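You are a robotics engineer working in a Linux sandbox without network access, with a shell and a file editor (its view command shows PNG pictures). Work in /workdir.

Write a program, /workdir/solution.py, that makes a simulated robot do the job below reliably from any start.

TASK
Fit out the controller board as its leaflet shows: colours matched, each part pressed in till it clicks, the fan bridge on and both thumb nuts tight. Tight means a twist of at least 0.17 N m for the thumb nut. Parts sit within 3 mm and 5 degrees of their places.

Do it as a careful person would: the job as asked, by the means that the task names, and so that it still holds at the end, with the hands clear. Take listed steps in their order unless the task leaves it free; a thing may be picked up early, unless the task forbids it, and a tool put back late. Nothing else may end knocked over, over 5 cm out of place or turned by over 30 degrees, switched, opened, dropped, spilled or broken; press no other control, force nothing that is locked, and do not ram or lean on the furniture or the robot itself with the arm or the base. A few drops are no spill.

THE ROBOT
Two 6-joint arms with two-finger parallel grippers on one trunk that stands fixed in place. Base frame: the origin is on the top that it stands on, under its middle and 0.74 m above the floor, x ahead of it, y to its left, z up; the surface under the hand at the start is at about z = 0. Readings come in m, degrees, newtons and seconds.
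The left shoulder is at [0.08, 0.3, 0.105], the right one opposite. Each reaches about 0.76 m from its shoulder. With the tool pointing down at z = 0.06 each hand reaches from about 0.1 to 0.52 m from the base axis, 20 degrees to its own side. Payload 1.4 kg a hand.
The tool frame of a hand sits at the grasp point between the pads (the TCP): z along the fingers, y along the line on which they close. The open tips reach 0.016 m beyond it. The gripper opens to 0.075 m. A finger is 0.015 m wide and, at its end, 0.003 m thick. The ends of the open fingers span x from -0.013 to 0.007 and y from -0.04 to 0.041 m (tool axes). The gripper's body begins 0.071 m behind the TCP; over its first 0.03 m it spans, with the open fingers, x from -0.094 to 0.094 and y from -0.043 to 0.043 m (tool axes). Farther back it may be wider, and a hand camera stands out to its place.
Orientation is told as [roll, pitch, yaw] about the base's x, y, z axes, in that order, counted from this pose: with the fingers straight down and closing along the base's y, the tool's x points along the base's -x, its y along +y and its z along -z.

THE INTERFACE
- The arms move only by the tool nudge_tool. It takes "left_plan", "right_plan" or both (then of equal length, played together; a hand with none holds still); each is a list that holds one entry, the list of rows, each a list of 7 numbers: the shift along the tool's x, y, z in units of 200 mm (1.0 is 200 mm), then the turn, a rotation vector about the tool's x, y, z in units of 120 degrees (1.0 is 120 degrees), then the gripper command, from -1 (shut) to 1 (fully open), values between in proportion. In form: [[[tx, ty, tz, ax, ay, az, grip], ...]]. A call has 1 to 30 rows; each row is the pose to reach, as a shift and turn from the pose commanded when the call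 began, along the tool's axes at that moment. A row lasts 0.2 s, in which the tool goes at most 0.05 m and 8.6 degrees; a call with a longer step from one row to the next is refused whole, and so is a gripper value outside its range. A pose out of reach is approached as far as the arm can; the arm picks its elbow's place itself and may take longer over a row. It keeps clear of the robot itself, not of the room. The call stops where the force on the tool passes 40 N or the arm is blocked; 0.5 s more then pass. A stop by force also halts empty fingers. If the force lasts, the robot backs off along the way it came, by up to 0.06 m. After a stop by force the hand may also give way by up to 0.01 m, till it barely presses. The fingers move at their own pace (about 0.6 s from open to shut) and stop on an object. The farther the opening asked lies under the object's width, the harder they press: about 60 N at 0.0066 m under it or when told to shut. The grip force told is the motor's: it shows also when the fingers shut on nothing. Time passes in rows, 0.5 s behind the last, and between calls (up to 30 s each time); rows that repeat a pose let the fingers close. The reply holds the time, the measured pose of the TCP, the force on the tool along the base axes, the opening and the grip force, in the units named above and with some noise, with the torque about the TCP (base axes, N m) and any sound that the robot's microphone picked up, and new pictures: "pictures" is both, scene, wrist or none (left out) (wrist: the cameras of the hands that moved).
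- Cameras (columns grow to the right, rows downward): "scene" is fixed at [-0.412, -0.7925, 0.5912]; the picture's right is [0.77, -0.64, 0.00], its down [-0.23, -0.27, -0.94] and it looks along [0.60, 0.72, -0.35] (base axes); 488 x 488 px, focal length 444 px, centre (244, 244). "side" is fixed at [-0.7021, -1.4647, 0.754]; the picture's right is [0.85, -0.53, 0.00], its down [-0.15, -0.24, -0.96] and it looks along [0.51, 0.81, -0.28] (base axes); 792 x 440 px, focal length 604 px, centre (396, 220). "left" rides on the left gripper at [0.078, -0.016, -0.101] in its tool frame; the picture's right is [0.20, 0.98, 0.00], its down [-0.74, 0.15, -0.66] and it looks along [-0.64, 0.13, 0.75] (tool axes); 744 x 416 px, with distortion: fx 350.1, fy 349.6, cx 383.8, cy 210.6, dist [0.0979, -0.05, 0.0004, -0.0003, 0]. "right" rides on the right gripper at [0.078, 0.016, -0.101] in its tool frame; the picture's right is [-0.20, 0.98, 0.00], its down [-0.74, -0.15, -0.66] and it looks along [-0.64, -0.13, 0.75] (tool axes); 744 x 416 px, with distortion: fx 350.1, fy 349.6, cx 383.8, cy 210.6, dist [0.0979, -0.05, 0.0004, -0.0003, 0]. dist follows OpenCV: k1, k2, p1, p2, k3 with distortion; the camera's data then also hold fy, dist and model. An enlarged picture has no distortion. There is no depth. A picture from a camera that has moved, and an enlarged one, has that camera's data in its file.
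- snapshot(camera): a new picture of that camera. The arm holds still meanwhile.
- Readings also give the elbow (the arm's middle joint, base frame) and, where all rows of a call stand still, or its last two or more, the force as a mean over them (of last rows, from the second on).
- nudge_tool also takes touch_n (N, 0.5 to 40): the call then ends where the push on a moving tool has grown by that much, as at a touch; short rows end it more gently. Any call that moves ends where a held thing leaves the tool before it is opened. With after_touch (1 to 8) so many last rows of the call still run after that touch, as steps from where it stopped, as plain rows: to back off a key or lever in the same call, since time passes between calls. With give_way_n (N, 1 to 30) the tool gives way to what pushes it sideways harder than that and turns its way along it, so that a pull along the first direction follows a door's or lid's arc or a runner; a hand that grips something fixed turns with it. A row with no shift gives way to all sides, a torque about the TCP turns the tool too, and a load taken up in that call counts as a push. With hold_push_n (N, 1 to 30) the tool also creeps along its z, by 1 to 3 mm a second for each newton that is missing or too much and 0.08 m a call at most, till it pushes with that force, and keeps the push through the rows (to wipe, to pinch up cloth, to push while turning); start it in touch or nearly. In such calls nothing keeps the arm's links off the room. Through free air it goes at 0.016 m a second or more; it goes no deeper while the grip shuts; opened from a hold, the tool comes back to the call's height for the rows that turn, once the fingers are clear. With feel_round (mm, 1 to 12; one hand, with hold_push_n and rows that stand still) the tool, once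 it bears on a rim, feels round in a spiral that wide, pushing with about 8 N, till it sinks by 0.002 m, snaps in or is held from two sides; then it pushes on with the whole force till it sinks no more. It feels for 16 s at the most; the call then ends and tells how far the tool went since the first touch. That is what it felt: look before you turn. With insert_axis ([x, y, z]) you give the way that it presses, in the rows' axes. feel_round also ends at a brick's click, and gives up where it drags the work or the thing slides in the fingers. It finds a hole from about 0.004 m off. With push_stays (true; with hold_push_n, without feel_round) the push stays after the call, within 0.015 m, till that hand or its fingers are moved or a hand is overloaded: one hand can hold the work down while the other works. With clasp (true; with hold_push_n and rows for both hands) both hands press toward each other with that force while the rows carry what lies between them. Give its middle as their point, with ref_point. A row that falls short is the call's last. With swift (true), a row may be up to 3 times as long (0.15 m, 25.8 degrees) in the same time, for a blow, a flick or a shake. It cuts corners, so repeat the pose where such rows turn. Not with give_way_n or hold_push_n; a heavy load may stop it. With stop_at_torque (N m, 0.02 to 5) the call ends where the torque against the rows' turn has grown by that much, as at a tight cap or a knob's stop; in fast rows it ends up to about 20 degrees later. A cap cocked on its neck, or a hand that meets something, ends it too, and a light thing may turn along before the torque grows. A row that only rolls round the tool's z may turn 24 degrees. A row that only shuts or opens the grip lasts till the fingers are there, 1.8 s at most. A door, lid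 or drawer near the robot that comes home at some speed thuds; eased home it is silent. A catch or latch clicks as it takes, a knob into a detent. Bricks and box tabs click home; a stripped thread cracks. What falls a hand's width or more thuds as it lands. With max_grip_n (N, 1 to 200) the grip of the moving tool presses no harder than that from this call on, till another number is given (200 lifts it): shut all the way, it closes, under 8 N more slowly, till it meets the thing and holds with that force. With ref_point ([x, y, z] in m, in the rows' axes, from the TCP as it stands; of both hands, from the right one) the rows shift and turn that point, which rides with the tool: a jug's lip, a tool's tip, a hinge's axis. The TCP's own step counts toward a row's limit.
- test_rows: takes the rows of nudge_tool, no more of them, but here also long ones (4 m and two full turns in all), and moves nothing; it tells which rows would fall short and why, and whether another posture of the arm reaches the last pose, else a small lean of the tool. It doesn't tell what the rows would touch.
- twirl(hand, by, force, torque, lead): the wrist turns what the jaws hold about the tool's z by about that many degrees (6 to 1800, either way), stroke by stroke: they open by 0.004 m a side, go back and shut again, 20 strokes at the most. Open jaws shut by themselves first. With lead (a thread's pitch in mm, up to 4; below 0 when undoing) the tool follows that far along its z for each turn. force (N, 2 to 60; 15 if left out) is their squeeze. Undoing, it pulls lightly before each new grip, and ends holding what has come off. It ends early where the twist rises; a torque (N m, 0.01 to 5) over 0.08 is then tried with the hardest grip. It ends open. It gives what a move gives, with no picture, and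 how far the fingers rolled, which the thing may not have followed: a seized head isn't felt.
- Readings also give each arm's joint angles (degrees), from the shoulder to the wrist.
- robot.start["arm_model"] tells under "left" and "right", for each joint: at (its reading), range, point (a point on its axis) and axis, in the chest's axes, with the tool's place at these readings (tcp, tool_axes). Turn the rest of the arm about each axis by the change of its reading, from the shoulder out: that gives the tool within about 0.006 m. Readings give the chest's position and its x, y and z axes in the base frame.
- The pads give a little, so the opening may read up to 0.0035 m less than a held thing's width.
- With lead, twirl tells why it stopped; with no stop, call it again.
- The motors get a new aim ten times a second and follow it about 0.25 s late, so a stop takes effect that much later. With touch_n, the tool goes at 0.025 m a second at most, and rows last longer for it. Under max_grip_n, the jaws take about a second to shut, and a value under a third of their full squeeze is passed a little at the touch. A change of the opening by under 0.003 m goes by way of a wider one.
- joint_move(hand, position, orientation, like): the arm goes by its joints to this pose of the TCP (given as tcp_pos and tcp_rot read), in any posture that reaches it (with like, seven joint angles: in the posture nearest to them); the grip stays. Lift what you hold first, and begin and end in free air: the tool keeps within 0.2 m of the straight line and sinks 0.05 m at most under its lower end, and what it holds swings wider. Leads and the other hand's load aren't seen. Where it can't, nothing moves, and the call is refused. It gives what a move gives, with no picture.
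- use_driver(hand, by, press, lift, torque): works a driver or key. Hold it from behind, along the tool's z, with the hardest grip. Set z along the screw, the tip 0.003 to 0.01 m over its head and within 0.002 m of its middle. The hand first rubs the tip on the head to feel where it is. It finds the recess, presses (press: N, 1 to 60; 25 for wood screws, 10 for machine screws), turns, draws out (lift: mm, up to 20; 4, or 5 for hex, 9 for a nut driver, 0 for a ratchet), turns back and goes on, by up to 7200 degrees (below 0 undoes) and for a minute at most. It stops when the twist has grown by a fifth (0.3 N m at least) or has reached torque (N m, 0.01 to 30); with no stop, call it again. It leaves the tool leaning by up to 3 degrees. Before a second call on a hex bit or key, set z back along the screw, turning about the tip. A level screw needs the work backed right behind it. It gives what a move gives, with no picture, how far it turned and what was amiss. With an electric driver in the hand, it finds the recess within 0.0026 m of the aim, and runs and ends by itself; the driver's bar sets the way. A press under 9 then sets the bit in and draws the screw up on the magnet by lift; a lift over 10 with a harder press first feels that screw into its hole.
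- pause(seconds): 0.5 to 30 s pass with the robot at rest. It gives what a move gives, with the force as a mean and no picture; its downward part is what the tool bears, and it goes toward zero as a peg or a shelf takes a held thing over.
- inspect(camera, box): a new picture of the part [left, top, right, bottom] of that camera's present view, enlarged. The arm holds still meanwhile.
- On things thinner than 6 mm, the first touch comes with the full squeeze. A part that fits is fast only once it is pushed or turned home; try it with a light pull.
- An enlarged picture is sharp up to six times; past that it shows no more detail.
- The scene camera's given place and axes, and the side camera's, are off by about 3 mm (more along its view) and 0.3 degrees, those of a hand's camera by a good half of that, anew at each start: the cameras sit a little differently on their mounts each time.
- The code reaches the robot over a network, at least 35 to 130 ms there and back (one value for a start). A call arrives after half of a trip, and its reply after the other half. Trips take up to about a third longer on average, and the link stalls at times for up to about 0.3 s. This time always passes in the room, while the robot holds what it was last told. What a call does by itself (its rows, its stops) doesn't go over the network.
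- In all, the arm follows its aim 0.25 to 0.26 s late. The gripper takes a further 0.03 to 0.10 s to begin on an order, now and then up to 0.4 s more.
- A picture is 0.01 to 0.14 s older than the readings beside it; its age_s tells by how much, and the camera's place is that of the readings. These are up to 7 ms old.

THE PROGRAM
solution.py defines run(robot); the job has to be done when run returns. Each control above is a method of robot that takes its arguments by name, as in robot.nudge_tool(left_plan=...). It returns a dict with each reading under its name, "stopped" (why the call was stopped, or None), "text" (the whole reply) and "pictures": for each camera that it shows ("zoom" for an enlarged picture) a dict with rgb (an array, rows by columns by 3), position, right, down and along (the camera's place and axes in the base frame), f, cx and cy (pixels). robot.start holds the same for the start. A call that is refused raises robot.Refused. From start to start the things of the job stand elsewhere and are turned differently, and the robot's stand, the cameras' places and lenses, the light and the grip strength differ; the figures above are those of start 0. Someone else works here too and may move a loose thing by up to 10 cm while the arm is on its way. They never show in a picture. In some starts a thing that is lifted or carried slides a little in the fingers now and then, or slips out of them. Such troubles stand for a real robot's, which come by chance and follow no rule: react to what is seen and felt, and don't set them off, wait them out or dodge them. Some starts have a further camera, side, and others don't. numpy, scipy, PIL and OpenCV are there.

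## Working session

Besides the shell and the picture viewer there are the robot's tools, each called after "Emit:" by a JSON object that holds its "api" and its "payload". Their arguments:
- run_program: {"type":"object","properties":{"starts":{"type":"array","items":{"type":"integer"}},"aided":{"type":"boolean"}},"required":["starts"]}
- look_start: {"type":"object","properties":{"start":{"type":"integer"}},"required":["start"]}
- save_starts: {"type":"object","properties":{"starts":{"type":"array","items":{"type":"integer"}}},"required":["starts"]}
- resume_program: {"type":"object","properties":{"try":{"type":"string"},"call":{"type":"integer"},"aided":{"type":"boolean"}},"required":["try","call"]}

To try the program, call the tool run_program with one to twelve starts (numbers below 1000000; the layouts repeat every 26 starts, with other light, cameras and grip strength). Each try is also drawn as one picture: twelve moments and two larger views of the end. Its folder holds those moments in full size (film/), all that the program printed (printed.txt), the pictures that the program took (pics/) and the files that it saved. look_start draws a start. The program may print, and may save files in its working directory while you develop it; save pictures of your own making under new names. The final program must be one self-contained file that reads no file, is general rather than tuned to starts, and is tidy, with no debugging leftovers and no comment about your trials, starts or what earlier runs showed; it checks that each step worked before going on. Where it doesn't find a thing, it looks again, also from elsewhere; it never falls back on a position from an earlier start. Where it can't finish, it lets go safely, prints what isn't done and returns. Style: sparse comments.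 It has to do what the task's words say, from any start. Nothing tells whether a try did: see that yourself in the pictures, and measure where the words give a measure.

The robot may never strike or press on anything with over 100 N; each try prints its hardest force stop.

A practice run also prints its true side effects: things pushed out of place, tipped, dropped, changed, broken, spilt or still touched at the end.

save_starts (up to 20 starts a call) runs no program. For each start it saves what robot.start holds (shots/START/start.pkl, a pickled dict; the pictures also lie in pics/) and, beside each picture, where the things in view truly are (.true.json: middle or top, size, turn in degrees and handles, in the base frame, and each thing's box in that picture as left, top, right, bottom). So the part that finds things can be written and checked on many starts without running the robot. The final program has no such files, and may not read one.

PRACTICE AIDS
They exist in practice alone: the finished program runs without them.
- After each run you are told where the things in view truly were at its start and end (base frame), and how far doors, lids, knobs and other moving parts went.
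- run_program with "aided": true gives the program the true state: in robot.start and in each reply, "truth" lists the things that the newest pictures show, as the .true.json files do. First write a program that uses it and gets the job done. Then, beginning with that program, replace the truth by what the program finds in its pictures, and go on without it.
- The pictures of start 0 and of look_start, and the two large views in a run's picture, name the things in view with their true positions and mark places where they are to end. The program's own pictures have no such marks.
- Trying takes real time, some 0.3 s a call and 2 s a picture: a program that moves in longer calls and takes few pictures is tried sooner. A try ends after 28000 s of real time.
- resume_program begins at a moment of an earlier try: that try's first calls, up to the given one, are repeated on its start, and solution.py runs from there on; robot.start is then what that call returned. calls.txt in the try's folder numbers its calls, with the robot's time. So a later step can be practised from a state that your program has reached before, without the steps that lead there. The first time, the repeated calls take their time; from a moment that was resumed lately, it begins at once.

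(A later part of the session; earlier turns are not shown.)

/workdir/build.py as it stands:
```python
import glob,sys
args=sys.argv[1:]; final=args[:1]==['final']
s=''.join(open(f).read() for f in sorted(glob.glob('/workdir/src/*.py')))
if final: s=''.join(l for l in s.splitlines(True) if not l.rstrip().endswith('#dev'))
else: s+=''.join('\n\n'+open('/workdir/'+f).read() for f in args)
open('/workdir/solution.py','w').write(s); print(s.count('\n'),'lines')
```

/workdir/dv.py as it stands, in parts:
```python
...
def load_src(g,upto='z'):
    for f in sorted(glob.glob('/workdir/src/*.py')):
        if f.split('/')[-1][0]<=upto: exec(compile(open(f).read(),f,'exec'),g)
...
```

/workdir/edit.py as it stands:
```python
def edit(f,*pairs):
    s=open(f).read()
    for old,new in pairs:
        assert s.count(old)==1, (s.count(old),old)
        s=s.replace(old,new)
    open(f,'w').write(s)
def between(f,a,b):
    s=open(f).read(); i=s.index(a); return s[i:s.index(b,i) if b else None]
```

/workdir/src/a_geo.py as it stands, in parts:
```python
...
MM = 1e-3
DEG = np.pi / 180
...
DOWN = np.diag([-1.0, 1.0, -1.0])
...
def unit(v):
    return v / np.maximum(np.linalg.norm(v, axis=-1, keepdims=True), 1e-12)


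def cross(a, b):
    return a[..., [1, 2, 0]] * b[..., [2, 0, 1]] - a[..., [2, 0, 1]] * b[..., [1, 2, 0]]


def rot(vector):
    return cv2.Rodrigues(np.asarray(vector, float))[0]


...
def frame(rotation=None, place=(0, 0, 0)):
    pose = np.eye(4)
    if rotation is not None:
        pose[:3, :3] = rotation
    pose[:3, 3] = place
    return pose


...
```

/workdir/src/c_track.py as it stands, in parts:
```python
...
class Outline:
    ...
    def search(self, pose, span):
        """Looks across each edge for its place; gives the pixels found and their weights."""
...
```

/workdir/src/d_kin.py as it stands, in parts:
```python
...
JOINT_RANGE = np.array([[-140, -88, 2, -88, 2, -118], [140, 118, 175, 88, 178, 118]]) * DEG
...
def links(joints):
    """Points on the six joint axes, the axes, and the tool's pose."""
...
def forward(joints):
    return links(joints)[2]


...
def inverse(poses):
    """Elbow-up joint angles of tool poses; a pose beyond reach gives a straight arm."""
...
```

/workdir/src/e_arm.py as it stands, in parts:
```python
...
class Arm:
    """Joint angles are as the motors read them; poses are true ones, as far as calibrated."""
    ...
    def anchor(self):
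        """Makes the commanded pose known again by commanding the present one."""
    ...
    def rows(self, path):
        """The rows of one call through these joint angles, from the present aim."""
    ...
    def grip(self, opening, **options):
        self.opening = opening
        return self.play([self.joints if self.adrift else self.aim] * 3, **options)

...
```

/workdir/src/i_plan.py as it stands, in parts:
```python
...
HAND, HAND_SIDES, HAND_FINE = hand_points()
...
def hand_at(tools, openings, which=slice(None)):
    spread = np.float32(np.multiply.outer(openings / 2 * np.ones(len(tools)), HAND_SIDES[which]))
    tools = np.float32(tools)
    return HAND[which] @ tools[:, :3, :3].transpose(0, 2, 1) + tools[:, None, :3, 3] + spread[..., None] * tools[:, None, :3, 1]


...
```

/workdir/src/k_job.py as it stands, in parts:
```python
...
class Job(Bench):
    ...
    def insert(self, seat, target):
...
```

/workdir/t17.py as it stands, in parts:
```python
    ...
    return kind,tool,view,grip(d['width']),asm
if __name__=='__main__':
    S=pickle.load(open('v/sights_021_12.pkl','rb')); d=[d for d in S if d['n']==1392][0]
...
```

```bash
cd /workdir; head -50 x2.py; grep -A1 -B1 "would" runs/022_start40/log.txt | cut -c1-330 | head -30
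```

```text
import sys; sys.path.insert(0,'/workdir')
from devlib import Recorder
SURVEY=[(-20,130,-100),(15,130,-100),(50,130,-100),(80,130,-100),(30,50,100),(0,50,100),(-30,50,100),(-60,50,100)]
def posture(a,q):
    q=np.array(q,float)
    return (q if a.sign<0 else q*[-1,1,1,1,-1,-1]+[0,0,0,0,180,0])*DEG
def run(robot):
    robot=Recorder(robot); arms=[Arm(robot,h) for h in('left','right')]
    for a in arms:
        park=posture(a,(-45,-10,90,85,90,0)); a.opening=0.004
        a.play([np.r_[a.joints[0],park[1:5],a.joints[5]]])
        for j,s,r in SURVEY:
            q=posture(a,(j,0,90,85,s,r)); a.play([q,q],pace=.048); a.snapshot()
        a.play([park],pace=.048)
[124 264s 274]     every row is in reach
[125 264s 274]     left hand would fall short: row 29, 30 (row 29: the arm would meet the robot's body; short by 0.01 m and 2.0 degrees; no clear posture reaches the last pose from here)
[125 264s 274]   refused left (0, 0, -1, 10, -26) 5.7
[126 264s 274]     every row is in reach
[127 264s 275]     left hand would fall short: row 29, 30 (row 29: the arm would meet the robot's body; short by 0.011 m and 2.0 degrees; no clear posture reaches the last pose from here)
[127 264s 275]   refused left (0, 0, -1, 20, -26) 5.9
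[128 264s 275]     left hand would fall short: row 19, 20, 21 (row 19: the arm would meet the robot's body; short by 0.012 m and 4.0 degrees; no clear posture reaches the last pose from here)
[128 264s 275]   refused left (0, 0, 1, 20, 26) 5.9
[129 264s 275]     left hand would fall short: row 20, 21, 22, 23 (row 20: the arm would meet the robot's body; short by 0.005 m and 2.0 degrees; no clear posture reaches the last pose from here)
[129 264s 275]   refused left (0, 0, 1, 30, 26) 5.9
[130 264s 275]     left hand would fall short: row 17, 18, 19 (row 17: the arm would meet the robot's body; short by 0.007 m and 2.0 degrees; no clear posture reaches the last pose from here)
[130 264s 275]   refused left (0, 0, 1, 10, 26) 6.0
[131 264s 276]     left hand would fall short: row 29 (row 29: the arm would meet the robot's body; short by 0.003 m and 1.0 degrees; another posture of the arm reaches the last pose)
[131 264s 276]   refused left (0, 0, -1, 30, -26) 6.2
[132 264s 276]     left hand would fall short: row 29, 30 (row 29: the arm would meet the robot's body; short by 0.007 m and 1.0 degrees; no clear posture reaches the last pose from here)
[132 264s 276]   refused left (0, 0, -1, -20, -26) 6.3
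[133 264s 276]     left hand would fall short: row 13 (row 13: the arm would meet the robot's body; short by 0.024 m and 0.0 degrees; another posture of the arm reaches the last pose)
[133 264s 276]   refused left (0, 0, 1, -20, 26) 7.1
[134 264s 276]     left hand would fall short: row 30 (row 30: the arm would meet the robot's body; short by 0.029 m and 1.0 degrees; no clear posture reaches the last pose from here)
[134 264s 276]   refused left (0, 0, -1, -20, 0) 12.6
[135 264s 276]     every row is in reach
[136 264s 277]     left hand would fall short: row 19 (row 19: the arm would meet the robot's body; short by 0.025 m and 1.0 degrees; no clear posture reaches the last pose from here; it does with the tool turned by [14
[136 264s 277]   refused left (0, 1, -1, 30, 26) 14.3
[137 264s 277]     left hand would fall short: row 15, 16, 17 (row 15: the arm would meet the robot's body; short by 0.013 m and 3.0 degrees; no clear posture reaches the last pose from here)
[137 264s 277]   refused left (0, 0, 1, -10, 0) 14.7
[138 264s 277]     left hand would fall short: row 30 (row 30: the arm would meet the robot's body; short by 0.029 m and 1.0 degrees; no clear posture reaches the last pose from here)
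[138 264s 277]   refused left (0, 0, -1, -20, 0) 15.3
[139 264s 277]     left hand would fall short: row 30 (row 30: the arm would meet the robot's body; short by 0.021 m and 0.0 degrees; another posture of the arm reaches the last pose)
[139 264s 277]   refused left (0, 0, -1, 30, -18) 17.0
[140 264s 277]     every row is in reach
```

View /workdir/shots/14/pics/000_scene.png

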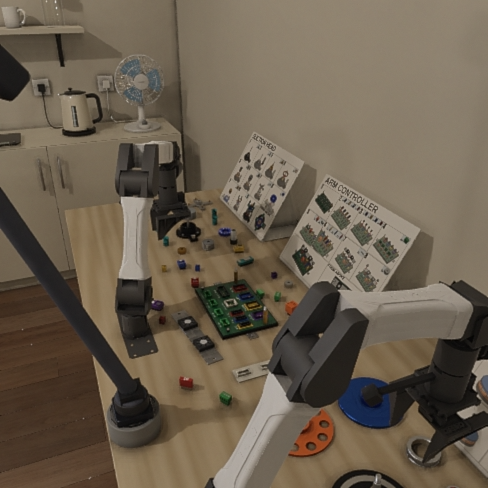

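```bash
cd /workdir; cat > x4.py <<'E'
import pickle,re
def dev(*a): pass
def run(robot):
    arm=Arm(robot,'left'); arm.anchor(); out=[]; rng=np.random.default_rng(0)
    R=np.linspace(0.19,0.03,27)
    def probe(az,t,u,psi,op,z):
        turn=rot(Z*az*DEG)@rot(Y*t*DEG)@rot(X*u*DEG)@rot(Z*psi*DEG)@DOWN
        d=rot(Z*az*DEG)@X
        poses=np.array([frame(turn,d*.27+Z*.08),frame(turn,d*.22+Z*z)]+[frame(turn,d*r+Z*z) for r in R])
        q=inverse(poses); ok=((q>JOINT_RANGE[0]+DEG)&(q<JOINT_RANGE[1]-DEG)).all(1)&(np.abs(q[:,0]-az*DEG)<80*DEG)
        n=int(np.cumprod(ok).sum())
        if n<8: return
        arm.opening=op
        try: text=robot.test_rows(left_plan=[arm.rows(q[:n]).tolist()])['text']
        except robot.Refused as e: text='REFUSED '+str(e)
        out.append(dict(p=(az,t,u,psi,op,z),q=q[:n],text=text))
    for t in (0,15,30,40,50):
        for psi in range(-180,180,20): probe(0,t,0,psi,.03,.012)
    for _ in range(1100):
        probe(rng.uniform(-70,70),rng.uniform(-10,55),rng.uniform(-35,35),rng.uniform(-140,140),rng.choice([.0,.025,.05,.075]),rng.uniform(.005,.06))
    pickle.dump(out,open('probe.pkl','wb')); print(len(out))
E
python build.py x4.py
```

```text
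1904 lines
```

Emit:
{"api": "run_program", "payload": {"starts": [14]}}

```text
start 14: the program ran to its end; ended at 25 s after 473 calls; force stops 0; side effects: none; picture: runs/023_start14/film.png
truly, at the start (base frame, m): fan bridge middle [0.192, 0.227, 0.007], turned -82.0 degrees; red driver module middle [0.259, 0.447, 0.011], turned 165.0 degrees; red heat sink middle [0.129, 0.31, 0.009], turned 147.0 degrees; blue driver module middle [0.251, 0.563, 0.011], turned 176.0 degrees; blue heat sink middle [0.291, 0.528, 0.009], turned -117.0 degrees; yellow driver module middle [0.451, 0.591, 0.011], turned -106.0 degrees; yellow heat sink middle [0.196, 0.562, 0.009], turned 76.0 degrees; purple driver module middle [0.131, 0.375, 0.011], turned -136.0 degrees; purple heat sink middle [0.49, 0.403, 0.009], turned -1.0 degrees; terminal block middle [0.409, 0.322, 0.011], turned -85.0 degrees; terminal block middle [0.502, 0.046, 0.011], turned -84.0 degrees; terminal block middle [0.185, -0.006, 0.011], turned -58.0 degrees; terminal block middle [0.447, 0.292, 0.011], turned -131.0 degrees; processor module middle [0.44, 0.508, 0.01], turned 12.0 degrees; relay middle [0.454, 0.219, 0.016], turned 105.0 degrees; red fuse middle [0.121, 0.061, 0.015], turned -127.0 degrees
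truly, at the end (base frame, m): fan bridge middle [0.192, 0.227, 0.007], turned -82.0 degrees; red driver module middle [0.259, 0.447, 0.011], turned 165.0 degrees; red heat sink middle [0.129, 0.31, 0.009], turned 147.0 degrees; blue driver module middle [0.251, 0.563, 0.011], turned 176.0 degrees; blue heat sink middle [0.291, 0.528, 0.009], turned -117.0 degrees; yellow driver module middle [0.451, 0.591, 0.011], turned -106.0 degrees; yellow heat sink middle [0.196, 0.562, 0.009], turned 76.0 degrees; purple driver module middle [0.131, 0.375, 0.011], turned -136.0 degrees; purple heat sink middle [0.49, 0.403, 0.009], turned -1.0 degrees; terminal block middle [0.409, 0.322, 0.011], turned -85.0 degrees; terminal block middle [0.502, 0.046, 0.011], turned -84.0 degrees; terminal block middle [0.185, -0.006, 0.011], turned -58.0 degrees; terminal block middle [0.447, 0.292, 0.011], turned -131.0 degrees; processor module middle [0.44, 0.508, 0.01], turned 12.0 degrees; relay middle [0.454, 0.219, 0.016], turned 105.0 degrees; red fuse middle [0.121, 0.061, 0.015], turned -127.0 degrees
472
```

```bash
cd /workdir; cat > t20.py <<'E'
from dv import *
import re,collections
load_src(globals(),'i')
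D=pickle.load(open('runs/023_start14/probe.pkl','rb')); R=np.r_[.27,.22,np.linspace(0.19,0.03,27)]
print(collections.Counter(re.sub(r'[\d.]+(, \d+)*','N',d['text'])[:90] for d in D).most_common(8))
for d in D:
    m=re.search(r'\(row (\d+): the arm would meet',d['text']); d['first']=int(m[1])-1 if m else None; d['ok']='every row' in d['text']
for t in (0,15,30,40,50):
    print(t,[(d['p'][3],round(R[d['first']-1]*1e3) if d['first'] else f"<{R[len(d['q'])-1]*1e3:.0f}") for d in D[:70] if d['p'][:3]==(0,t,0)])
E
python t20.py
```

```text
[("left hand would fall short: row N (row N: the arm would meet the robot's body; short by N ", 461), ('left hand would fall short: row N (row N: joint N at its end (N is at the shoulder); short', 8), ('every row is in reach', 3)]
0 [(-120, 147), (-100, 128), (-80, 122), (-60, 116), (-40, 135), (-20, 165), (0, 165), (20, 128), (40, 92), (60, 116), (80, 128), (100, 128), (120, 147)]
15 [(-120, 135), (-100, 116), (-80, 110), (-60, 104), (-40, 110), (-20, 135), (0, 135), (20, 92), (40, 73), (60, 98), (80, 110), (100, 116), (120, 135)]
30 []
40 []
50 []
```

```bash
cd /workdir; cat > x4.py <<'E'
import pickle,re,sys
sys.path.insert(0,'/workdir')
import devlib
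def dev(*a): pass
def run(robot):
    arm=Arm(robot,'left'); arm.anchor(); out=[]; rng=np.random.default_rng(0)
    def probe(az,t,u,psi,op,z):
        R=np.linspace(0.19,0.03,27)
        turn=rot(Z*az*DEG)@rot(Y*t*DEG)@rot(X*u*DEG)@rot(Z*psi*DEG)@DOWN
        d=rot(Z*az*DEG)@X
        q=inverse(np.array([frame(turn,d*r+Z*z) for r in R])); ok=((q>JOINT_RANGE[0]+DEG)&(q<JOINT_RANGE[1]-DEG)).all(1)&(np.abs(q[:,0]-az*DEG)<80*DEG)
        if ok.sum()<5: return
        i=ok.argmax(); n=int(np.cumprod(ok[i:]).sum()); q=q[i:i+n]; R=R[i:i+n]
        lead=[np.r_[q[0,0],20*DEG,90*DEG,75*DEG,q[0,4:]],(np.r_[q[0,0],20*DEG,90*DEG,75*DEG,q[0,4:]]+q[0])/2]
        arm.opening=op
        try: text=robot.test_rows(left_plan=[arm.rows(lead+list(q)).tolist()])['text']
        except robot.Refused as e: text='REFUSED '+str(e)
        out.append(dict(p=(az,t,u,psi,op,z),q=q,R=R,text=text))
    for t in (0,15,30,40,50):
        for psi in range(-110,111,10): probe(0,t,0,psi,.03,.012)
    for _ in range(2000):
        probe(rng.uniform(-70,70),rng.uniform(-10,55),rng.uniform(-35,35),rng.uniform(-140,140),rng.choice([.0,.025,.05,.075]),rng.uniform(.005,.06))
    pickle.dump(out,open('probe.pkl','wb')); print(len(out))
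E
python build.py x4.py
```

```text
1906 lines
```

Emit:
{"api": "run_program", "payload": {"starts": [14]}}

```text
start 14: the program ran to its end; ended at 95 s after 1890 calls; force stops 0; side effects: none; picture: runs/024_start14/film.png
truly, at the start (base frame, m): fan bridge middle [0.192, 0.227, 0.007], turned -82.0 degrees; red driver module middle [0.259, 0.447, 0.011], turned 165.0 degrees; red heat sink middle [0.129, 0.31, 0.009], turned 147.0 degrees; blue driver module middle [0.251, 0.563, 0.011], turned 176.0 degrees; blue heat sink middle [0.291, 0.528, 0.009], turned -117.0 degrees; yellow driver module middle [0.451, 0.591, 0.011], turned -106.0 degrees; yellow heat sink middle [0.196, 0.562, 0.009], turned 76.0 degrees; purple driver module middle [0.131, 0.375, 0.011], turned -136.0 degrees; purple heat sink middle [0.49, 0.403, 0.009], turned -1.0 degrees; terminal block middle [0.409, 0.322, 0.011], turned -85.0 degrees; terminal block middle [0.502, 0.046, 0.011], turned -84.0 degrees; terminal block middle [0.185, -0.006, 0.011], turned -58.0 degrees; terminal block middle [0.447, 0.292, 0.011], turned -131.0 degrees; processor module middle [0.44, 0.508, 0.01], turned 12.0 degrees; relay middle [0.454, 0.219, 0.016], turned 105.0 degrees; red fuse middle [0.121, 0.061, 0.015], turned -127.0 degrees
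truly, at the end (base frame, m): fan bridge middle [0.192, 0.227, 0.007], turned -82.0 degrees; red driver module middle [0.259, 0.447, 0.011], turned 165.0 degrees; red heat sink middle [0.129, 0.31, 0.009], turned 147.0 degrees; blue driver module middle [0.251, 0.563, 0.011], turned 176.0 degrees; blue heat sink middle [0.291, 0.528, 0.009], turned -117.0 degrees; yellow driver module middle [0.451, 0.591, 0.011], turned -106.0 degrees; yellow heat sink middle [0.196, 0.562, 0.009], turned 76.0 degrees; purple driver module middle [0.131, 0.375, 0.011], turned -136.0 degrees; purple heat sink middle [0.49, 0.403, 0.009], turned -1.0 degrees; terminal block middle [0.409, 0.322, 0.011], turned -85.0 degrees; terminal block middle [0.502, 0.046, 0.011], turned -84.0 degrees; terminal block middle [0.185, -0.006, 0.011], turned -58.0 degrees; terminal block middle [0.447, 0.292, 0.011], turned -131.0 degrees; processor module middle [0.44, 0.508, 0.01], turned 12.0 degrees; relay middle [0.454, 0.219, 0.016], turned 105.0 degrees; red fuse middle [0.121, 0.061, 0.015], turned -127.0 degrees
1889
```

```bash
cd /workdir; cat > t20.py <<'E'
from dv import *
import re,collections
load_src(globals(),'i')
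D=pickle.load(open('runs/024_start14/probe.pkl','rb'))
print(collections.Counter(re.sub(r'[\d.]+(, \d+)*','N',d['text'])[:90] for d in D).most_common(8))
for d in D:
    m=re.search(r'\(row (\d+): the arm would meet',d['text']); d['first']=int(m[1])-3 if m else None; d['ok']='every row' in d['text']
if __name__=='__main__':
  for t in (0,15,30,40,50):
    print(t,' '.join(f"{d['p'][3]}:"+(f"{d['R'][d['first']-1]*1e3:.0f}" if d['first'] and d['first']>0 else f"<{d['R'][-1]*1e3:.0f}" if d['ok'] else '?') for d in D[:115] if d['p'][:3]==(0,t,0)))
E
python t20.py
```

```text
[("left hand would fall short: row N (row N: the arm would meet the robot's body; short by N ", 1845), ('left hand would fall short: row N (row N: joint N at its end (N is at the shoulder); short', 38), ('every row is in reach', 6)]
0 -110:141 -100:128 -90:122 -80:122 -70:122 -60:116 -50:122 -40:135 -30:159 -20:165 -10:165 0:165 10:153 20:128 30:110 40:92 50:104 60:116 70:122 80:128 90:128 100:135 110:141
15 -110:122 -100:116 -90:110 -80:110 -70:110 -60:104 -50:92 -40:110 -30:128 -20:135 -10:141 0:135 10:116 20:92 30:61 40:73 50:85 60:98 70:104 80:110 90:110 100:116 110:122
30 -110:104 -100:92 -90:92 -80:92 -70:92 -60:85 -50:73 -40:79 -30:98 -20:104 -10:110 0:104 10:92 20:61 30:55 40:61 50:73 60:79 70:92 80:92 90:92 100:98 110:98
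40 -110:92 -100:85 -90:79 -80:79 -70:79 -60:73 -50:73 -40:67 -30:79 -20:85 -10:92 0:85 10:73 20:42 30:55 40:61 50:73 60:79 70:79 80:79 90:79 100:85 110:85
50 -110:85 -100:85 -90:85 -80:85 -70:79 -60:79 -50:73 -40:67 -30:67 -20:67 -10:73 0:73 10:55 20:42 30:55 40:61 50:73 60:79 70:85 80:85 90:85 100:85 110:79
```

```bash
cd /workdir; cat > t21.py <<'E'
from t20 import *
G=[d for d in D if d['first'] and d['first']>0]
Q=np.array([(d['q'][d['first']]+d['q'][d['first']-1])/2 for d in G]); OP=np.array([d['p'][4] for d in G])
T=forward(Q); pts,axes,_=links(Q)
# nearest hand point to the column, to see what the robot minds
H=hand_at(T,OP); base,sh,el=np.moveaxis(pts[:,:3],1,0)
def seg(P,a,b):
    al=(b-a)[:,None]; o=P-a[:,None]; s=np.clip((o*al).sum(2)/(al**2).sum(2),0,1); return np.linalg.norm(o-s[...,None]*al,axis=2)
if __name__=='__main__':
    dc=seg(H,base,base+Z*.105); du=seg(H,sh,el); d=np.minimum(dc,du); i=d.argmin(1); P=HAND[i]*1e3
    print(len(G),np.percentile(d.min(1)*1e3,[1,10,50,90,99]))
    import matplotlib
E
python t21.py 2>&1 | tail -3; python -c "import matplotlib" ; python -c "import torch"; python -c "import sklearn"
```

```text
  File "/workdir/t21.py", line 12, in <module>
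    import matplotlib
ModuleNotFoundError: No module named 'matplotlib'Traceback (most recent call last):
  File "<string>", line 1, in <module>
    import matplotlib
ModuleNotFoundError: No module named 'matplotlib'
Traceback (most recent call last):
  File "<string>", line 1, in <module>
    import torch
ModuleNotFoundError: No module named 'torch'
Traceback (most recent call last):
  File "<string>", line 1, in <module>
    import sklearn
ModuleNotFoundError: No module named 'sklearn'
```

```bash
cd /workdir; sed -i '/import matplotlib/d' t21.py; python t21.py | tail -1; cat > t22.py <<'E'
from t21 import *
import sys
rng=np.random.default_rng(int(sys.argv[1])); K=int(sys.argv[2])
def clear(v,T=T,OP=OP,pts=pts,axes=axes,full=False):
    S=v[:4*K].reshape(K,4)*MM; a=v[4*K:]*MM
    P=S[:,:3]@T[:,:3,:3].transpose(0,2,1)+T[:,None,:3,3]
    base,sh,el=np.moveaxis(pts[:,:3],1,0); y=axes[:,1]; up=unit(el-sh); fw=cross(y,up)
    d=np.stack([seg(P,base,base+Z*a[0])-.04,seg(P,sh-y*a[1]+Z*a[2],sh+y*a[1]+Z*a[2])-a[3],seg(P,sh+up*a[4]+fw*a[5],el+fw*a[5])-a[6]],-1)-S[:,3,None]
    return d if full else -np.log(np.exp(-d/.0015).sum((1,2)))*.0015
best=None
seeds=np.array([[85,-16,-105,30],[-80,0,-75,30],[-44,0,-130,40],[-44,40,-75,25],[-44,-40,-75,25],[0,0,0,15],[80,20,-110,25],[80,-50,-110,25],[-20,0,-35,25],[-44,0,-190,40],[0,0,-75,25],[-70,30,-75,20]])
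for it in range(4):
    v0=np.r_[(seeds[:K]+rng.normal(0,6,(K,4))).ravel(),70,10,0,35,20,0,30] if best is None or it%2==0 else best[1]+rng.normal(0,4,4*K+7)
    r=least_squares(lambda v:np.r_[clear(v)/MM,(v-v0)*.02],v0,loss='soft_l1',f_scale=2,max_nfev=40)
    e=clear(r.x)/MM; print(it,round(r.cost),e.std().round(2),np.percentile(e,[1,10,90,99]),flush=True)
    if best is None or r.cost<best[0]: best=r.cost,r.x
v=best[1]; d=clear(v,full=True).reshape(len(T),-1).argmin(1); C=np.bincount(d,minlength=3*K).reshape(K,3)
print(np.c_[v[:4*K].reshape(K,4).round(),C]); print(v[4*K:]); pickle.dump(v,open(f'v/self{K}.pkl','wb'))
E
time python t22.py 0 10 | tail -16
```

```text
1776 [  2.36  20.68  51.68  82.52 107.35]
[("left hand would fall short: row N (row N: the arm would meet the robot's body; short by N ", 1845), ('left hand would fall short: row N (row N: joint N at its end (N is at the shoulder); short', 38), ('every row is in reach', 6)]
0 7962 4.46 [-10.33  -5.74   5.32  11.64]
1 3545 2.59 [-6.49 -3.28  3.05  6.4 ]
2 4722 3.13 [-8.2  -3.84  3.46  8.02]
3 3350 2.57 [-6.3  -2.93  3.    6.88]
[[ -25.   -2. -161.   26.    0.    0.  234.]
 [ -57.  -11.  -92.   30.    0.   30.   41.]
 [ -40.    2. -167.   24.    0.    0.  387.]
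 [ -36.    8. -153.   25.    0.    0.  200.]
 [ -20.  -13. -121.   29.    0.   28.  100.]
 [ -17.   25.  -10.    0.    0.   12.    0.]
 [ -26.   10. -121.   27.    0.   21.   97.]
 [ -37.  -11. -161.   25.    0.    0.  151.]
 [ -40.   11.  -93.   30.    0.   38.   65.]
 [ -47.   -0. -191.   27.    0.    0.  372.]]
[ 64.81  -0.56   4.33  69.48  20.35 168.22 -20.35]
real	0m32.189s
user	0m44.628s
sys	0m0.120s
```

```bash
cd /workdir; cat > t23.py <<'E'
from t21 import *
dc=seg(H,base,base+Z*.105); du=seg(H,sh,el); d=np.minimum(dc,du).min(1)*1e3
def plot(x,y,c,xl,yl):
    im=np.full((450,500,3),255,np.uint8); f=lambda v,n:(v-v.min())/np.ptp(v)*(n-60)+40
    col=cv2.applyColorMap(np.uint8(np.clip(c/110*255,0,255))[:,None],cv2.COLORMAP_JET)[:,0]
    for a,b,k in zip(f(x,500),450-f(y,450),col): cv2.circle(im,(int(a),int(b)),2,k.tolist(),-1)
    cv2.putText(im,f'{xl} {x.min():.0f}..{x.max():.0f}  y:{yl} {y.min():.0f}..{y.max():.0f}',(10,440),0,.5,(0,0,0)); return im
q=Q/DEG; w=pts[:,4]*1e3; rw=np.hypot(w[:,0],w[:,1])
cv2.imwrite('v/a.png',np.vstack([np.hstack([plot(q[:,1],q[:,2],d,'q2','q3'),plot(rw,w[:,2],d,'wrist r','z'),plot(q[:,0],d,d,'q1','d')]),np.hstack([plot(q[:,5],d,d,'q6','d'),plot(q[:,3],q[:,2],d,'q4','q3'),plot(q[:,4],d,d,'q5','d')])]))
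E
python t23.py >/dev/null
```

```text
(no output)
```

View /workdir/v/a.png

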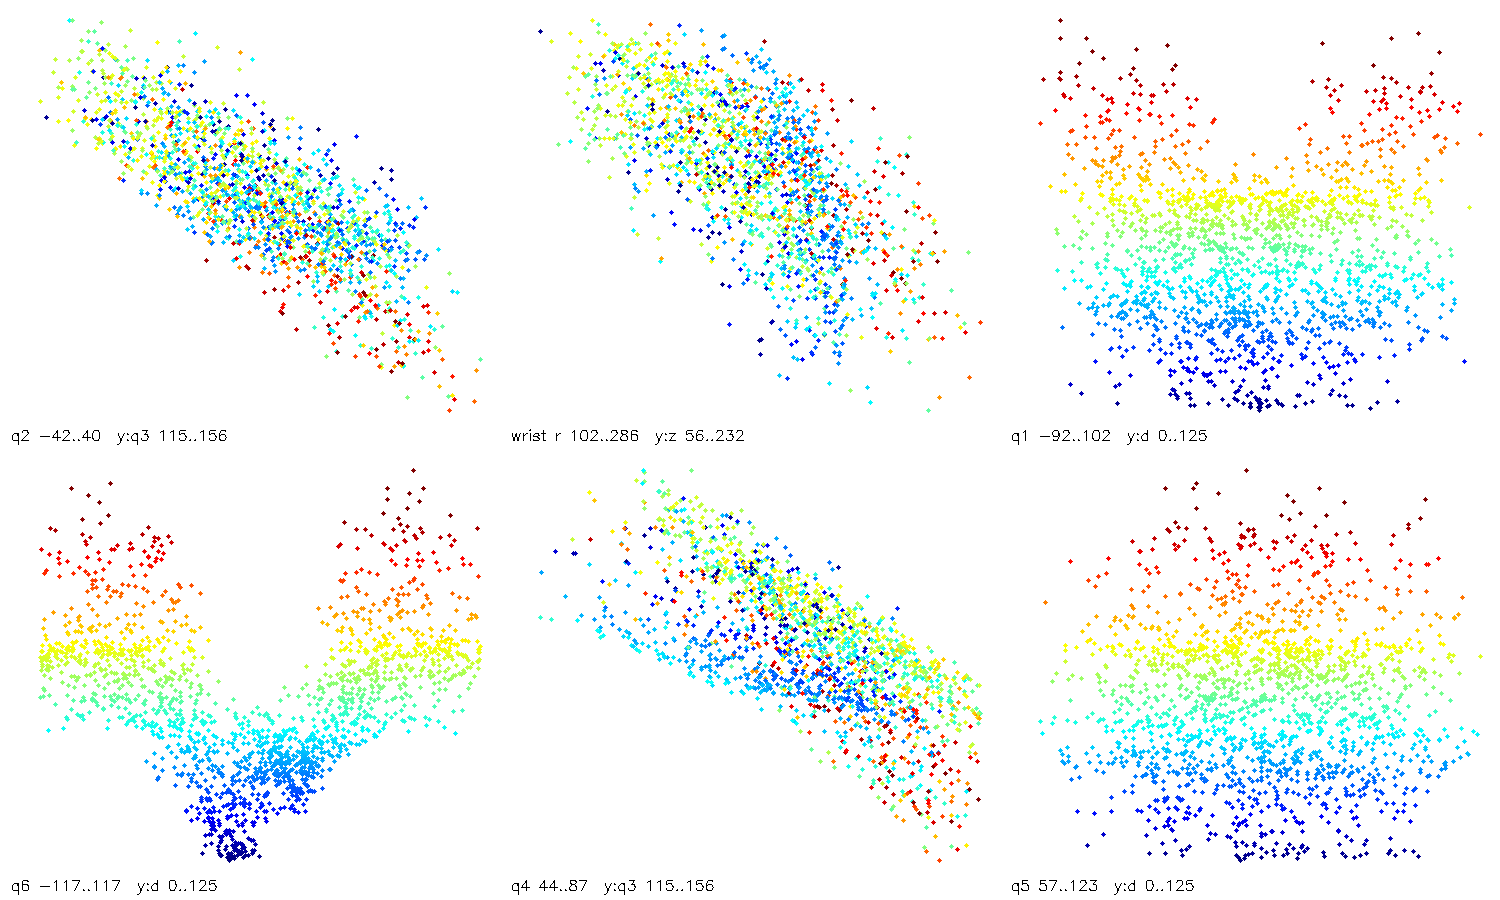

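```bash
cd /workdir; cat > t22.py <<'E'
from t21 import *
import sys
rng=np.random.default_rng(int(sys.argv[1])); K=int(sys.argv[2])
def clear(v,T=T,OP=OP,pts=pts,axes=axes,full=False):
    S=v[:4*K].reshape(K,4)*MM; a=v[4*K:]*MM
    P=S[:,:3]@T[:,:3,:3].transpose(0,2,1)+T[:,None,:3,3]
    base,sh,el=np.moveaxis(pts[:,:3],1,0); y=axes[:,1]; up=unit(el-sh); fw=cross(y,up)
    bx=np.linalg.norm(np.maximum(np.abs(P-Z*a[7])-np.r_[a[8:10],.05],0),axis=2)-a[10]
    d=np.stack([seg(P,base,base+Z*a[0])-.04,seg(P,sh-y*a[1]+Z*a[2],sh+y*a[1]+Z*a[2])-a[3],seg(P,sh+up*a[4]+fw*a[5],el+fw*a[5])-a[6],bx],-1)-S[:,3,None]
    return d if full else -np.log(np.exp(-d/.001).sum((1,2)))*.001
best=None
seeds=np.array([[85,-16,-105,30],[-80,0,-75,30],[-44,0,-130,40],[-44,20,-75,25],[-44,-20,-75,25],[0,0,0,15],[30,0,-110,25],[-20,0,-35,25],[-44,0,-190,40],[0,0,-75,25],[-70,30,-75,20],[80,-50,-110,25]])
w=np.r_[np.full(4*K,.05),np.full(11,.1)]; base0=np.r_[seeds[:K].ravel(),70,10,0,35,20,0,30,-30,30,90,10]
if __name__=='__main__':
  for it in range(6):
    v0=base0+rng.normal(0,5,len(w)) if best is None or it%2==0 else best[1]+rng.normal(0,5,len(w))
    r=least_squares(lambda v:np.r_[clear(v)/MM,(v-base0)*w],v0,loss='soft_l1',f_scale=2,max_nfev=40)
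    e=clear(r.x)/MM; print(it,round(r.cost),e.std().round(2),np.percentile(e,[1,10,90,99]),flush=True)
    if best is None or r.cost<best[0]: best=r.cost,r.x
  v=best[1]; d=clear(v,full=True).reshape(len(T),-1).argmin(1); C=np.bincount(d,minlength=4*K).reshape(K,4)
  print(np.c_[v[:4*K].reshape(K,4).round(),C]); print(v[4*K:]); pickle.dump(v,open(f'v/self{K}.pkl','wb'))
E
time python t22.py 0 10 | tail -17
```

```text
0 209 0.53 [-1.79 -0.09  0.06  0.58]
1 57 0.03 [-0.07 -0.01  0.02  0.02]
2 3638 3.13 [-10.36  -3.62   1.92   9.41]
3 52 0.03 [-0.06 -0.02  0.02  0.02]
4 398 0.9 [-2.37 -0.18  0.05  2.79]
5 52 0.03 [-0.07 -0.02  0.02  0.02]
[[ 108.  -18. -134.    7.    0.    2.    0.    0.]
 [ -80.    0.  -75.    4.    0.    0.    0.    0.]
 [ -44.    0. -131.    6.    0.    0.    0.    0.]
 [ -44.   20.  -75.    4.    0.    0.    0.    0.]
 [ -44.  -20.  -75.    4.    0.    0.    0.    0.]
 [  -4.   -3.  -19.    9.    0.    0.    0. 1774.]
 [  29.   -1. -112.    6.    0.    0.    0.    0.]
 [ -20.   -0.  -33.    5.    0.    0.    0.    0.]
 [ -42.   -0. -194.   36.    0.    0.    0.    0.]
 [   0.    0.  -75.    4.    0.    0.    0.    0.]]
[ 70.     9.57   1.78  37.74  20.    -2.55  26.65  29.01 166.99 157.29  -9.27]
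real	0m54.454s
user	1m12.536s
sys	0m0.168s
```

```bash
cd /workdir; cat > t22.py <<'E'
from t21 import *
import sys
rng=np.random.default_rng(int(sys.argv[1])); K=int(sys.argv[2])
Q=np.array([d['q'][max(d['first']+k,0)] for k in (-1,0) for d in G]); L=np.repeat([1,-1],len(G)); T=forward(Q); pts,axes,_=links(Q)
def clear(v,T=T,pts=pts,axes=axes,full=False):
    S=v[:4*K].reshape(K,4)*MM; a=v[4*K:]*MM
    P=S[:,:3]@T[:,:3,:3].transpose(0,2,1)+T[:,None,:3,3]
    base,sh,el=np.moveaxis(pts[:,:3],1,0); y=axes[:,1]; up=unit(el-sh); fw=cross(y,up)
    e=np.abs(P-Z*a[7])-np.r_[a[8:10],.05]; bx=np.linalg.norm(np.maximum(e,0),axis=2)+np.minimum(e.max(2),0)-a[10]
    d=np.stack([seg(P,base,base+Z*a[0])-.04,seg(P,sh-y*a[1]+Z*a[2],sh+y*a[1]+Z*a[2])-a[3],seg(P,sh+up*a[4]+fw*a[5],el+fw*a[5])-a[6],bx],-1)-S[:,3,None]
    return d if full else -np.log(np.exp(-d/.001).sum((1,2)))*.001
best=None
seeds=np.array([[85,-16,-105,30],[-80,0,-75,30],[-44,0,-130,40],[-44,20,-75,25],[-44,-20,-75,25],[0,0,0,15],[30,0,-110,25],[-20,0,-35,25],[-44,0,-190,40],[0,0,-75,25],[-70,30,-75,20],[80,-50,-110,25]])
w=np.r_[np.full(4*K,.05),np.full(11,.1)]; base0=np.r_[seeds[:K].ravel(),70,10,0,35,20,0,30,-30,30,90,10]
if __name__=='__main__':
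  for it in range(6):
    v0=base0+rng.normal(0,5,len(w)) if best is None or it%2==0 else best[1]+rng.normal(0,5,len(w))
    r=least_squares(lambda v:np.r_[np.logaddexp(0,1-L*clear(v)/MM),(v-base0)*w],v0,loss='soft_l1',f_scale=2,max_nfev=30)
    e=L*clear(r.x)/MM; print(it,round(r.cost),(e<0).mean().round(3),np.percentile(e,[.1,1,10]),flush=True)
    if best is None or r.cost<best[0]: best=r.cost,r.x
  v=best[1]; d=clear(v,full=True).reshape(len(T),-1).argmin(1); C=np.bincount(d,minlength=4*K).reshape(K,4)
  print(np.c_[v[:4*K].reshape(K,4).round(),C]); print(v[4*K:]); pickle.dump(v,open(f'v/self{K}.pkl','wb'))
E
time python t22.py 0 10 | tail -17
```

```text
0 11896 0.345 [-30.15 -19.26  -6.38]
1 11429 0.344 [-29.12 -18.51  -6.07]
2 7658 0.309 [-27.95 -14.28  -4.08]
3 7116 0.298 [-27.64 -14.59  -3.72]
4 12396 0.35 [-30.63 -20.51  -6.41]
5 6950 0.293 [-27.16 -14.56  -3.57]
[[  81.  -19. -113.   20.    0.  230.  505.    2.]
 [ -59.  -28.  -62.   41.    0.   52.   84.   61.]
 [ -50.   -2. -128.   47.    0.    0.    0.    0.]
 [ -29.   26.  -61.   46.    0.  155.  388.  109.]
 [  -9.  -37.  -54.   31.    0.   74.  258.   43.]
 [  -5.  -38.    3.   15.   62.    0.   72.  589.]
 [  32.   -8. -118.   13.    0.    0.    0.    0.]
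 [  -4.   35.    1.   16.   97.    0.  110.  661.]
 [ -47.   -1. -173.   41.    0.    0.    0.    0.]
 [ -22.    1.  -76.   27.    0.    0.    0.    0.]]
[ 74.01   0.04  13.14  41.95 -11.77   3.39  35.85   1.18  23.22  83.98  11.94]
real	1m48.706s
user	2m3.703s
sys	0m0.120s
```

```bash
cd /workdir; python - <<'E'
from edit import *
edit('x4.py',("""    for t in (0,15,30,40,50):
        for psi in range(-110,111,10): probe(0,t,0,psi,.03,.012)
    for _ in range(2000):
        probe(rng.uniform(-70,70),rng.uniform(-10,55),rng.uniform(-35,35),rng.uniform(-140,140),rng.choice([.0,.025,.05,.075]),rng.uniform(.005,.06))
""","""    for op in (.03,.055,.012):
        arm.grip(op); arm.grip(op)
        for t in (0,15,30,40,50) if op==.03 else ():
            for psi in range(-110,111,10): probe(0,t,0,psi,.03,.012)
        for _ in range(700):
            probe(rng.uniform(-80,80),rng.uniform(-10,55),rng.uniform(-35,35),rng.uniform(-140,140),op,rng.uniform(.005,.06))
"""))
E
python build.py x4.py
```

```text
1908 lines
```

Emit:
{"api": "run_program", "payload": {"starts": [14]}}

```text
start 14: the program ran to its end; ended at 106 s after 1966 calls; force stops 0; side effects: none; picture: runs/025_start14/film.png
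truly, at the start (base frame, m): fan bridge middle [0.192, 0.227, 0.007], turned -82.0 degrees; red driver module middle [0.259, 0.447, 0.011], turned 165.0 degrees; red heat sink middle [0.129, 0.31, 0.009], turned 147.0 degrees; blue driver module middle [0.251, 0.563, 0.011], turned 176.0 degrees; blue heat sink middle [0.291, 0.528, 0.009], turned -117.0 degrees; yellow driver module middle [0.451, 0.591, 0.011], turned -106.0 degrees; yellow heat sink middle [0.196, 0.562, 0.009], turned 76.0 degrees; purple driver module middle [0.131, 0.375, 0.011], turned -136.0 degrees; purple heat sink middle [0.49, 0.403, 0.009], turned -1.0 degrees; terminal block middle [0.409, 0.322, 0.011], turned -85.0 degrees; terminal block middle [0.502, 0.046, 0.011], turned -84.0 degrees; terminal block middle [0.185, -0.006, 0.011], turned -58.0 degrees; terminal block middle [0.447, 0.292, 0.011], turned -131.0 degrees; processor module middle [0.44, 0.508, 0.01], turned 12.0 degrees; relay middle [0.454, 0.219, 0.016], turned 105.0 degrees; red fuse middle [0.121, 0.061, 0.015], turned -127.0 degrees
truly, at the end (base frame, m): fan bridge middle [0.192, 0.227, 0.007], turned -82.0 degrees; red driver module middle [0.259, 0.447, 0.011], turned 165.0 degrees; red heat sink middle [0.129, 0.31, 0.009], turned 147.0 degrees; blue driver module middle [0.251, 0.563, 0.011], turned 176.0 degrees; blue heat sink middle [0.291, 0.528, 0.009], turned -117.0 degrees; yellow driver module middle [0.451, 0.591, 0.011], turned -106.0 degrees; yellow heat sink middle [0.196, 0.562, 0.009], turned 76.0 degrees; purple driver module middle [0.131, 0.375, 0.011], turned -136.0 degrees; purple heat sink middle [0.49, 0.403, 0.009], turned -1.0 degrees; terminal block middle [0.409, 0.322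, 0.011], turned -85.0 degrees; terminal block middle [0.502, 0.046, 0.011], turned -84.0 degrees; terminal block middle [0.185, -0.006, 0.011], turned -58.0 degrees; terminal block middle [0.447, 0.292, 0.011], turned -131.0 degrees; processor module middle [0.44, 0.508, 0.01], turned 12.0 degrees; relay middle [0.454, 0.219, 0.016], turned 105.0 degrees; red fuse middle [0.121, 0.061, 0.015], turned -127.0 degrees
1959
```

```bash
cd /workdir; sed -i 's/024_start14/025_start14/' t20.py; python t20.py
```

```text
[("left hand would fall short: row N (row N: the arm would meet the robot's body; short by N ", 1908), ('left hand would fall short: row N (row N: joint N at its end (N is at the shoulder); short', 41), ('every row is in reach', 10)]
0 -110:116 -100:110 -90:104 -80:104 -70:104 -60:98 -50:122 -40:135 -30:159 -20:165 -10:165 0:165 10:153 20:128 30:110 40:92 50:98 60:104 70:110 80:110 90:110 100:116 110:116
15 -110:98 -100:92 -90:85 -80:85 -70:85 -60:85 -50:79 -40:110 -30:128 -20:135 -10:141 0:135 10:116 20:92 30:61 40:73 50:79 60:85 70:85 80:92 90:92 100:92 110:98
30 -110:79 -100:73 -90:73 -80:73 -70:67 -60:67 -50:61 -40:79 -30:98 -20:104 -10:110 0:104 10:92 20:61 30:48 40:55 50:61 60:67 70:67 80:73 90:73 100:73 110:79
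40 -110:67 -100:61 -90:55 -80:61 -70:61 -60:55 -50:55 -40:67 -30:79 -20:85 -10:92 0:85 10:73 20:42 30:48 40:55 50:55 60:55 70:61 80:61 90:61 100:61 110:61
50 -110:61 -100:55 -90:55 -80:55 -70:55 -60:55 -50:48 -40:48 -30:67 -20:67 -10:73 0:73 10:55 20:42 30:48 40:48 50:55 60:55 70:55 80:55 90:55 100:55 110:61
```

```bash
cd /workdir; cat > t22.py <<'E'
from t21 import *
import sys
Q=np.array([d['q'][max(d['first']+k,0)] for k in (-1,0) for d in G]); L=np.repeat([1,-1],len(G)); T=forward(Q); pts,axes,_=links(Q); OP=np.r_[OP,OP]
# finger spheres (mirrored pairs) then fixed spheres
FS=np.array([[0,2,10,4],[-15,5,-15,8],[-40,8,-40,12],[-85,10,-58,14],[-10,12,-55,14]]); XS=np.array([[82,-18,-108,22],[-44,25,-80,22],[-44,-25,-80,22],[-44,0,-130,35],[-44,0,-185,35],[30,-8,-115,10]])
nf,nx=len(FS),len(XS); base0=np.r_[FS.ravel(),XS.ravel(),70,10,0,35,0,0,30,20,38,100,10].astype(float); w=np.r_[np.full(4*(nf+nx),.08),np.full(11,.1)]
def clear(v,full=False):
    F=v[:4*nf].reshape(nf,4)*MM; S=v[4*nf:4*(nf+nx)].reshape(nx,4)*MM; a=v[-11:]*MM
    S=np.vstack([F,F*[1,-1,1,1],S]); side=np.r_[np.ones(nf),-np.ones(nf),np.zeros(nx)]
    P=S[:,:3]@T[:,:3,:3].transpose(0,2,1)+T[:,None,:3,3]+(OP[:,None]/2*side)[...,None]*T[:,None,:3,1]
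    base,sh,el=np.moveaxis(pts[:,:3],1,0); y=axes[:,1]; up=unit(el-sh); fw=cross(y,up)
    e=np.abs(P+Z*.05-Z*a[7])-np.r_[a[8:10],.05]; bx=np.linalg.norm(np.maximum(e,0),axis=2)+np.minimum(e.max(2),0)-a[10]
    d=np.stack([seg(P,base,base+Z*a[0])-.04,seg(P,sh-y*a[1]+Z*a[2],sh+y*a[1]+Z*a[2])-a[3],seg(P,sh+up*a[4]+fw*a[5],el+fw*a[5])-a[6],bx],-1)-S[:,3,None]
    return d if full else d.min((1,2))
if __name__=='__main__':
  rng=np.random.default_rng(int(sys.argv[1])); best=None
  for it in range(4):
    v0=base0+rng.normal(0,3,len(w)) if best is None else best[1]+rng.normal(0,3,len(w))
    r=least_squares(lambda v:np.r_[np.logaddexp(0,1-L*clear(v)/MM),(v-base0)*w],v0,loss='soft_l1',f_scale=2,max_nfev=25)
    e=L*clear(r.x)/MM; print(it,round(r.cost),(e<0).mean().round(3),np.percentile(e,[.1,1,10]),flush=True)
    if best is None or r.cost<best[0]: best=r.cost,r.x
  v=best[1]; d=clear(v,full=True).reshape(len(T),-1).argmin(1); C=np.bincount(d,minlength=4*(2*nf+nx)).reshape(-1,4); C=np.vstack([C[:nf]+C[nf:2*nf],C[2*nf:]])
  print(np.c_[v[:-11].reshape(-1,4).round(),C]); print(v[-11:]); pickle.dump(v,open(f'v/self.pkl','wb'))
E
time python t22.py 0 | tail -17
```

```text
[("left hand would fall short: row N (row N: the arm would meet the robot's body; short by N ", 1908), ('left hand would fall short: row N (row N: joint N at its end (N is at the shoulder); short', 41), ('every row is in reach', 10)]
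0 5650 0.276 [-16.88  -9.18  -3.23]
1 5526 0.274 [-16.84  -9.42  -3.17]
2 5411 0.264 [-16.65  -9.57  -2.96]
3 5410 0.269 [-19.31  -9.46  -2.96]
[[  -5.   -5.   -5.   15.   46.   33.    0. 1165.]
 [ -10.   -3.  -16.   17.    0.   81.    0.  186.]
 [ -42.   10.  -45.   13.    0.  145.    0.  161.]
 [ -80.   13.  -70.   15.    0.   85.    0.   45.]
 [  -7.    9.  -64.   18.    0.  587.    0.   74.]
 [  82.  -20. -102.   14.    0.  338.  450.    8.]
 [ -17.   19.  -87.   26.    0.  120.    0.    2.]
 [ -57.  -23.  -76.   19.    0.   40.    0.    2.]
 [ -41.   -1. -122.   32.    0.    0.    0.    0.]
 [ -49.   -7. -185.   46.    0.    0.    0.    0.]
 [  26.   -2. -120.    6.    0.    0.    0.    0.]]
[70.7  -0.15  1.84 48.78 -1.17 -8.85 47.31 53.19 11.97 79.03 27.75]
real	2m19.635s
user	2m27.732s
sys	0m0.179s
```

```bash
cd /workdir; grep -h -A6 -E "^\[.*plan .*, -?(10|18|26)\) " runs/022_*/log.txt | grep -E "plan|picked|examine|TROUBLE" | cut -c1-150
```

```text
[279 572s 498] plan terminal block right (0, 1, -1, 20, -10) final False cost 7.8
[282 586s 504] examine 36 terminal block 0.92 0.83 [-0.3  2.  -1.5  1.7 -1.6  0.5]
[285 594s 507] picked [ 0.6  0.1 -1.2] gap 0.0128 w 0.0138
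[295 618s 524] examine 37 terminal block 0.94 0.8 [-1.7  1.7  0.   0.  -0.  -0.2]
[295 618s 524] plan terminal block right (0, 1, -1, 0, 0) final True cost 0.1
[297 621s 527] examine 38 terminal block 0.9 0.81 [-0.9  0.5  0.   0.  -0.   0.3]
[301 630s 531] picked [ 0.5 -0.6 -0.7] gap 0.0128 w 0.0138
[331 687s 574] plan terminal block right (0, 0, -1, 20, -18) final False cost 4.6
[334 698s 578] examine 45 terminal block 0.9 0.8 [0.4 0.8 0.  0.  0.  0.3]
[337 705s 581] picked [ 0.4 -0.6  0.4] gap 0.0245 w 0.023
[346 727s 596] examine 46 terminal block 0.98 0.89 [ 0.5  2.9 -0.1  0.   0.  -0.1]
[346 727s 596] plan terminal block right (0, 1, -1, 0, 0) final True cost 0.1
[349 735s 600] examine 47 terminal block 0.89 0.81 [-1.   0.5  0.2  0.  -0.1  0.3]
[352 742s 603] picked [ 0.3  0.9 -0.1] gap 0.0129 w 0.0138
[165 277s 289] plan purple driver module left (0, 0, -1, 0, -26) final False cost 5.8
[169 290s 294] TROUBLE purple driver module Halted('out of reach')
[277 617s 519] plan terminal block right (0, 0, 1, 20, 26) final False cost 5.6
[280 630s 525] examine 38 terminal block 0.93 0.78 [-1.9  2.5 -0.4  0.   0.  -0.4]
[282 634s 528] picked [-0.4 -0.8 -0.4] gap 0.0249 w 0.023
[291 654s 540] examine 39 terminal block 1.03 0.93 [ 2.4  1.6 -0.3 -0.   0.   0.2]
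[291 654s 540] plan terminal block right (0, 1, -1, 0, 0) final True cost 0.1
[294 663s 545] examine 40 terminal block 0.98 0.85 [-0.3  0.7  0.1  0.1 -0.  -0. ]
[296 668s 548] picked [ 0.6 -0.2  0.2] gap 0.0129 w 0.0138
```

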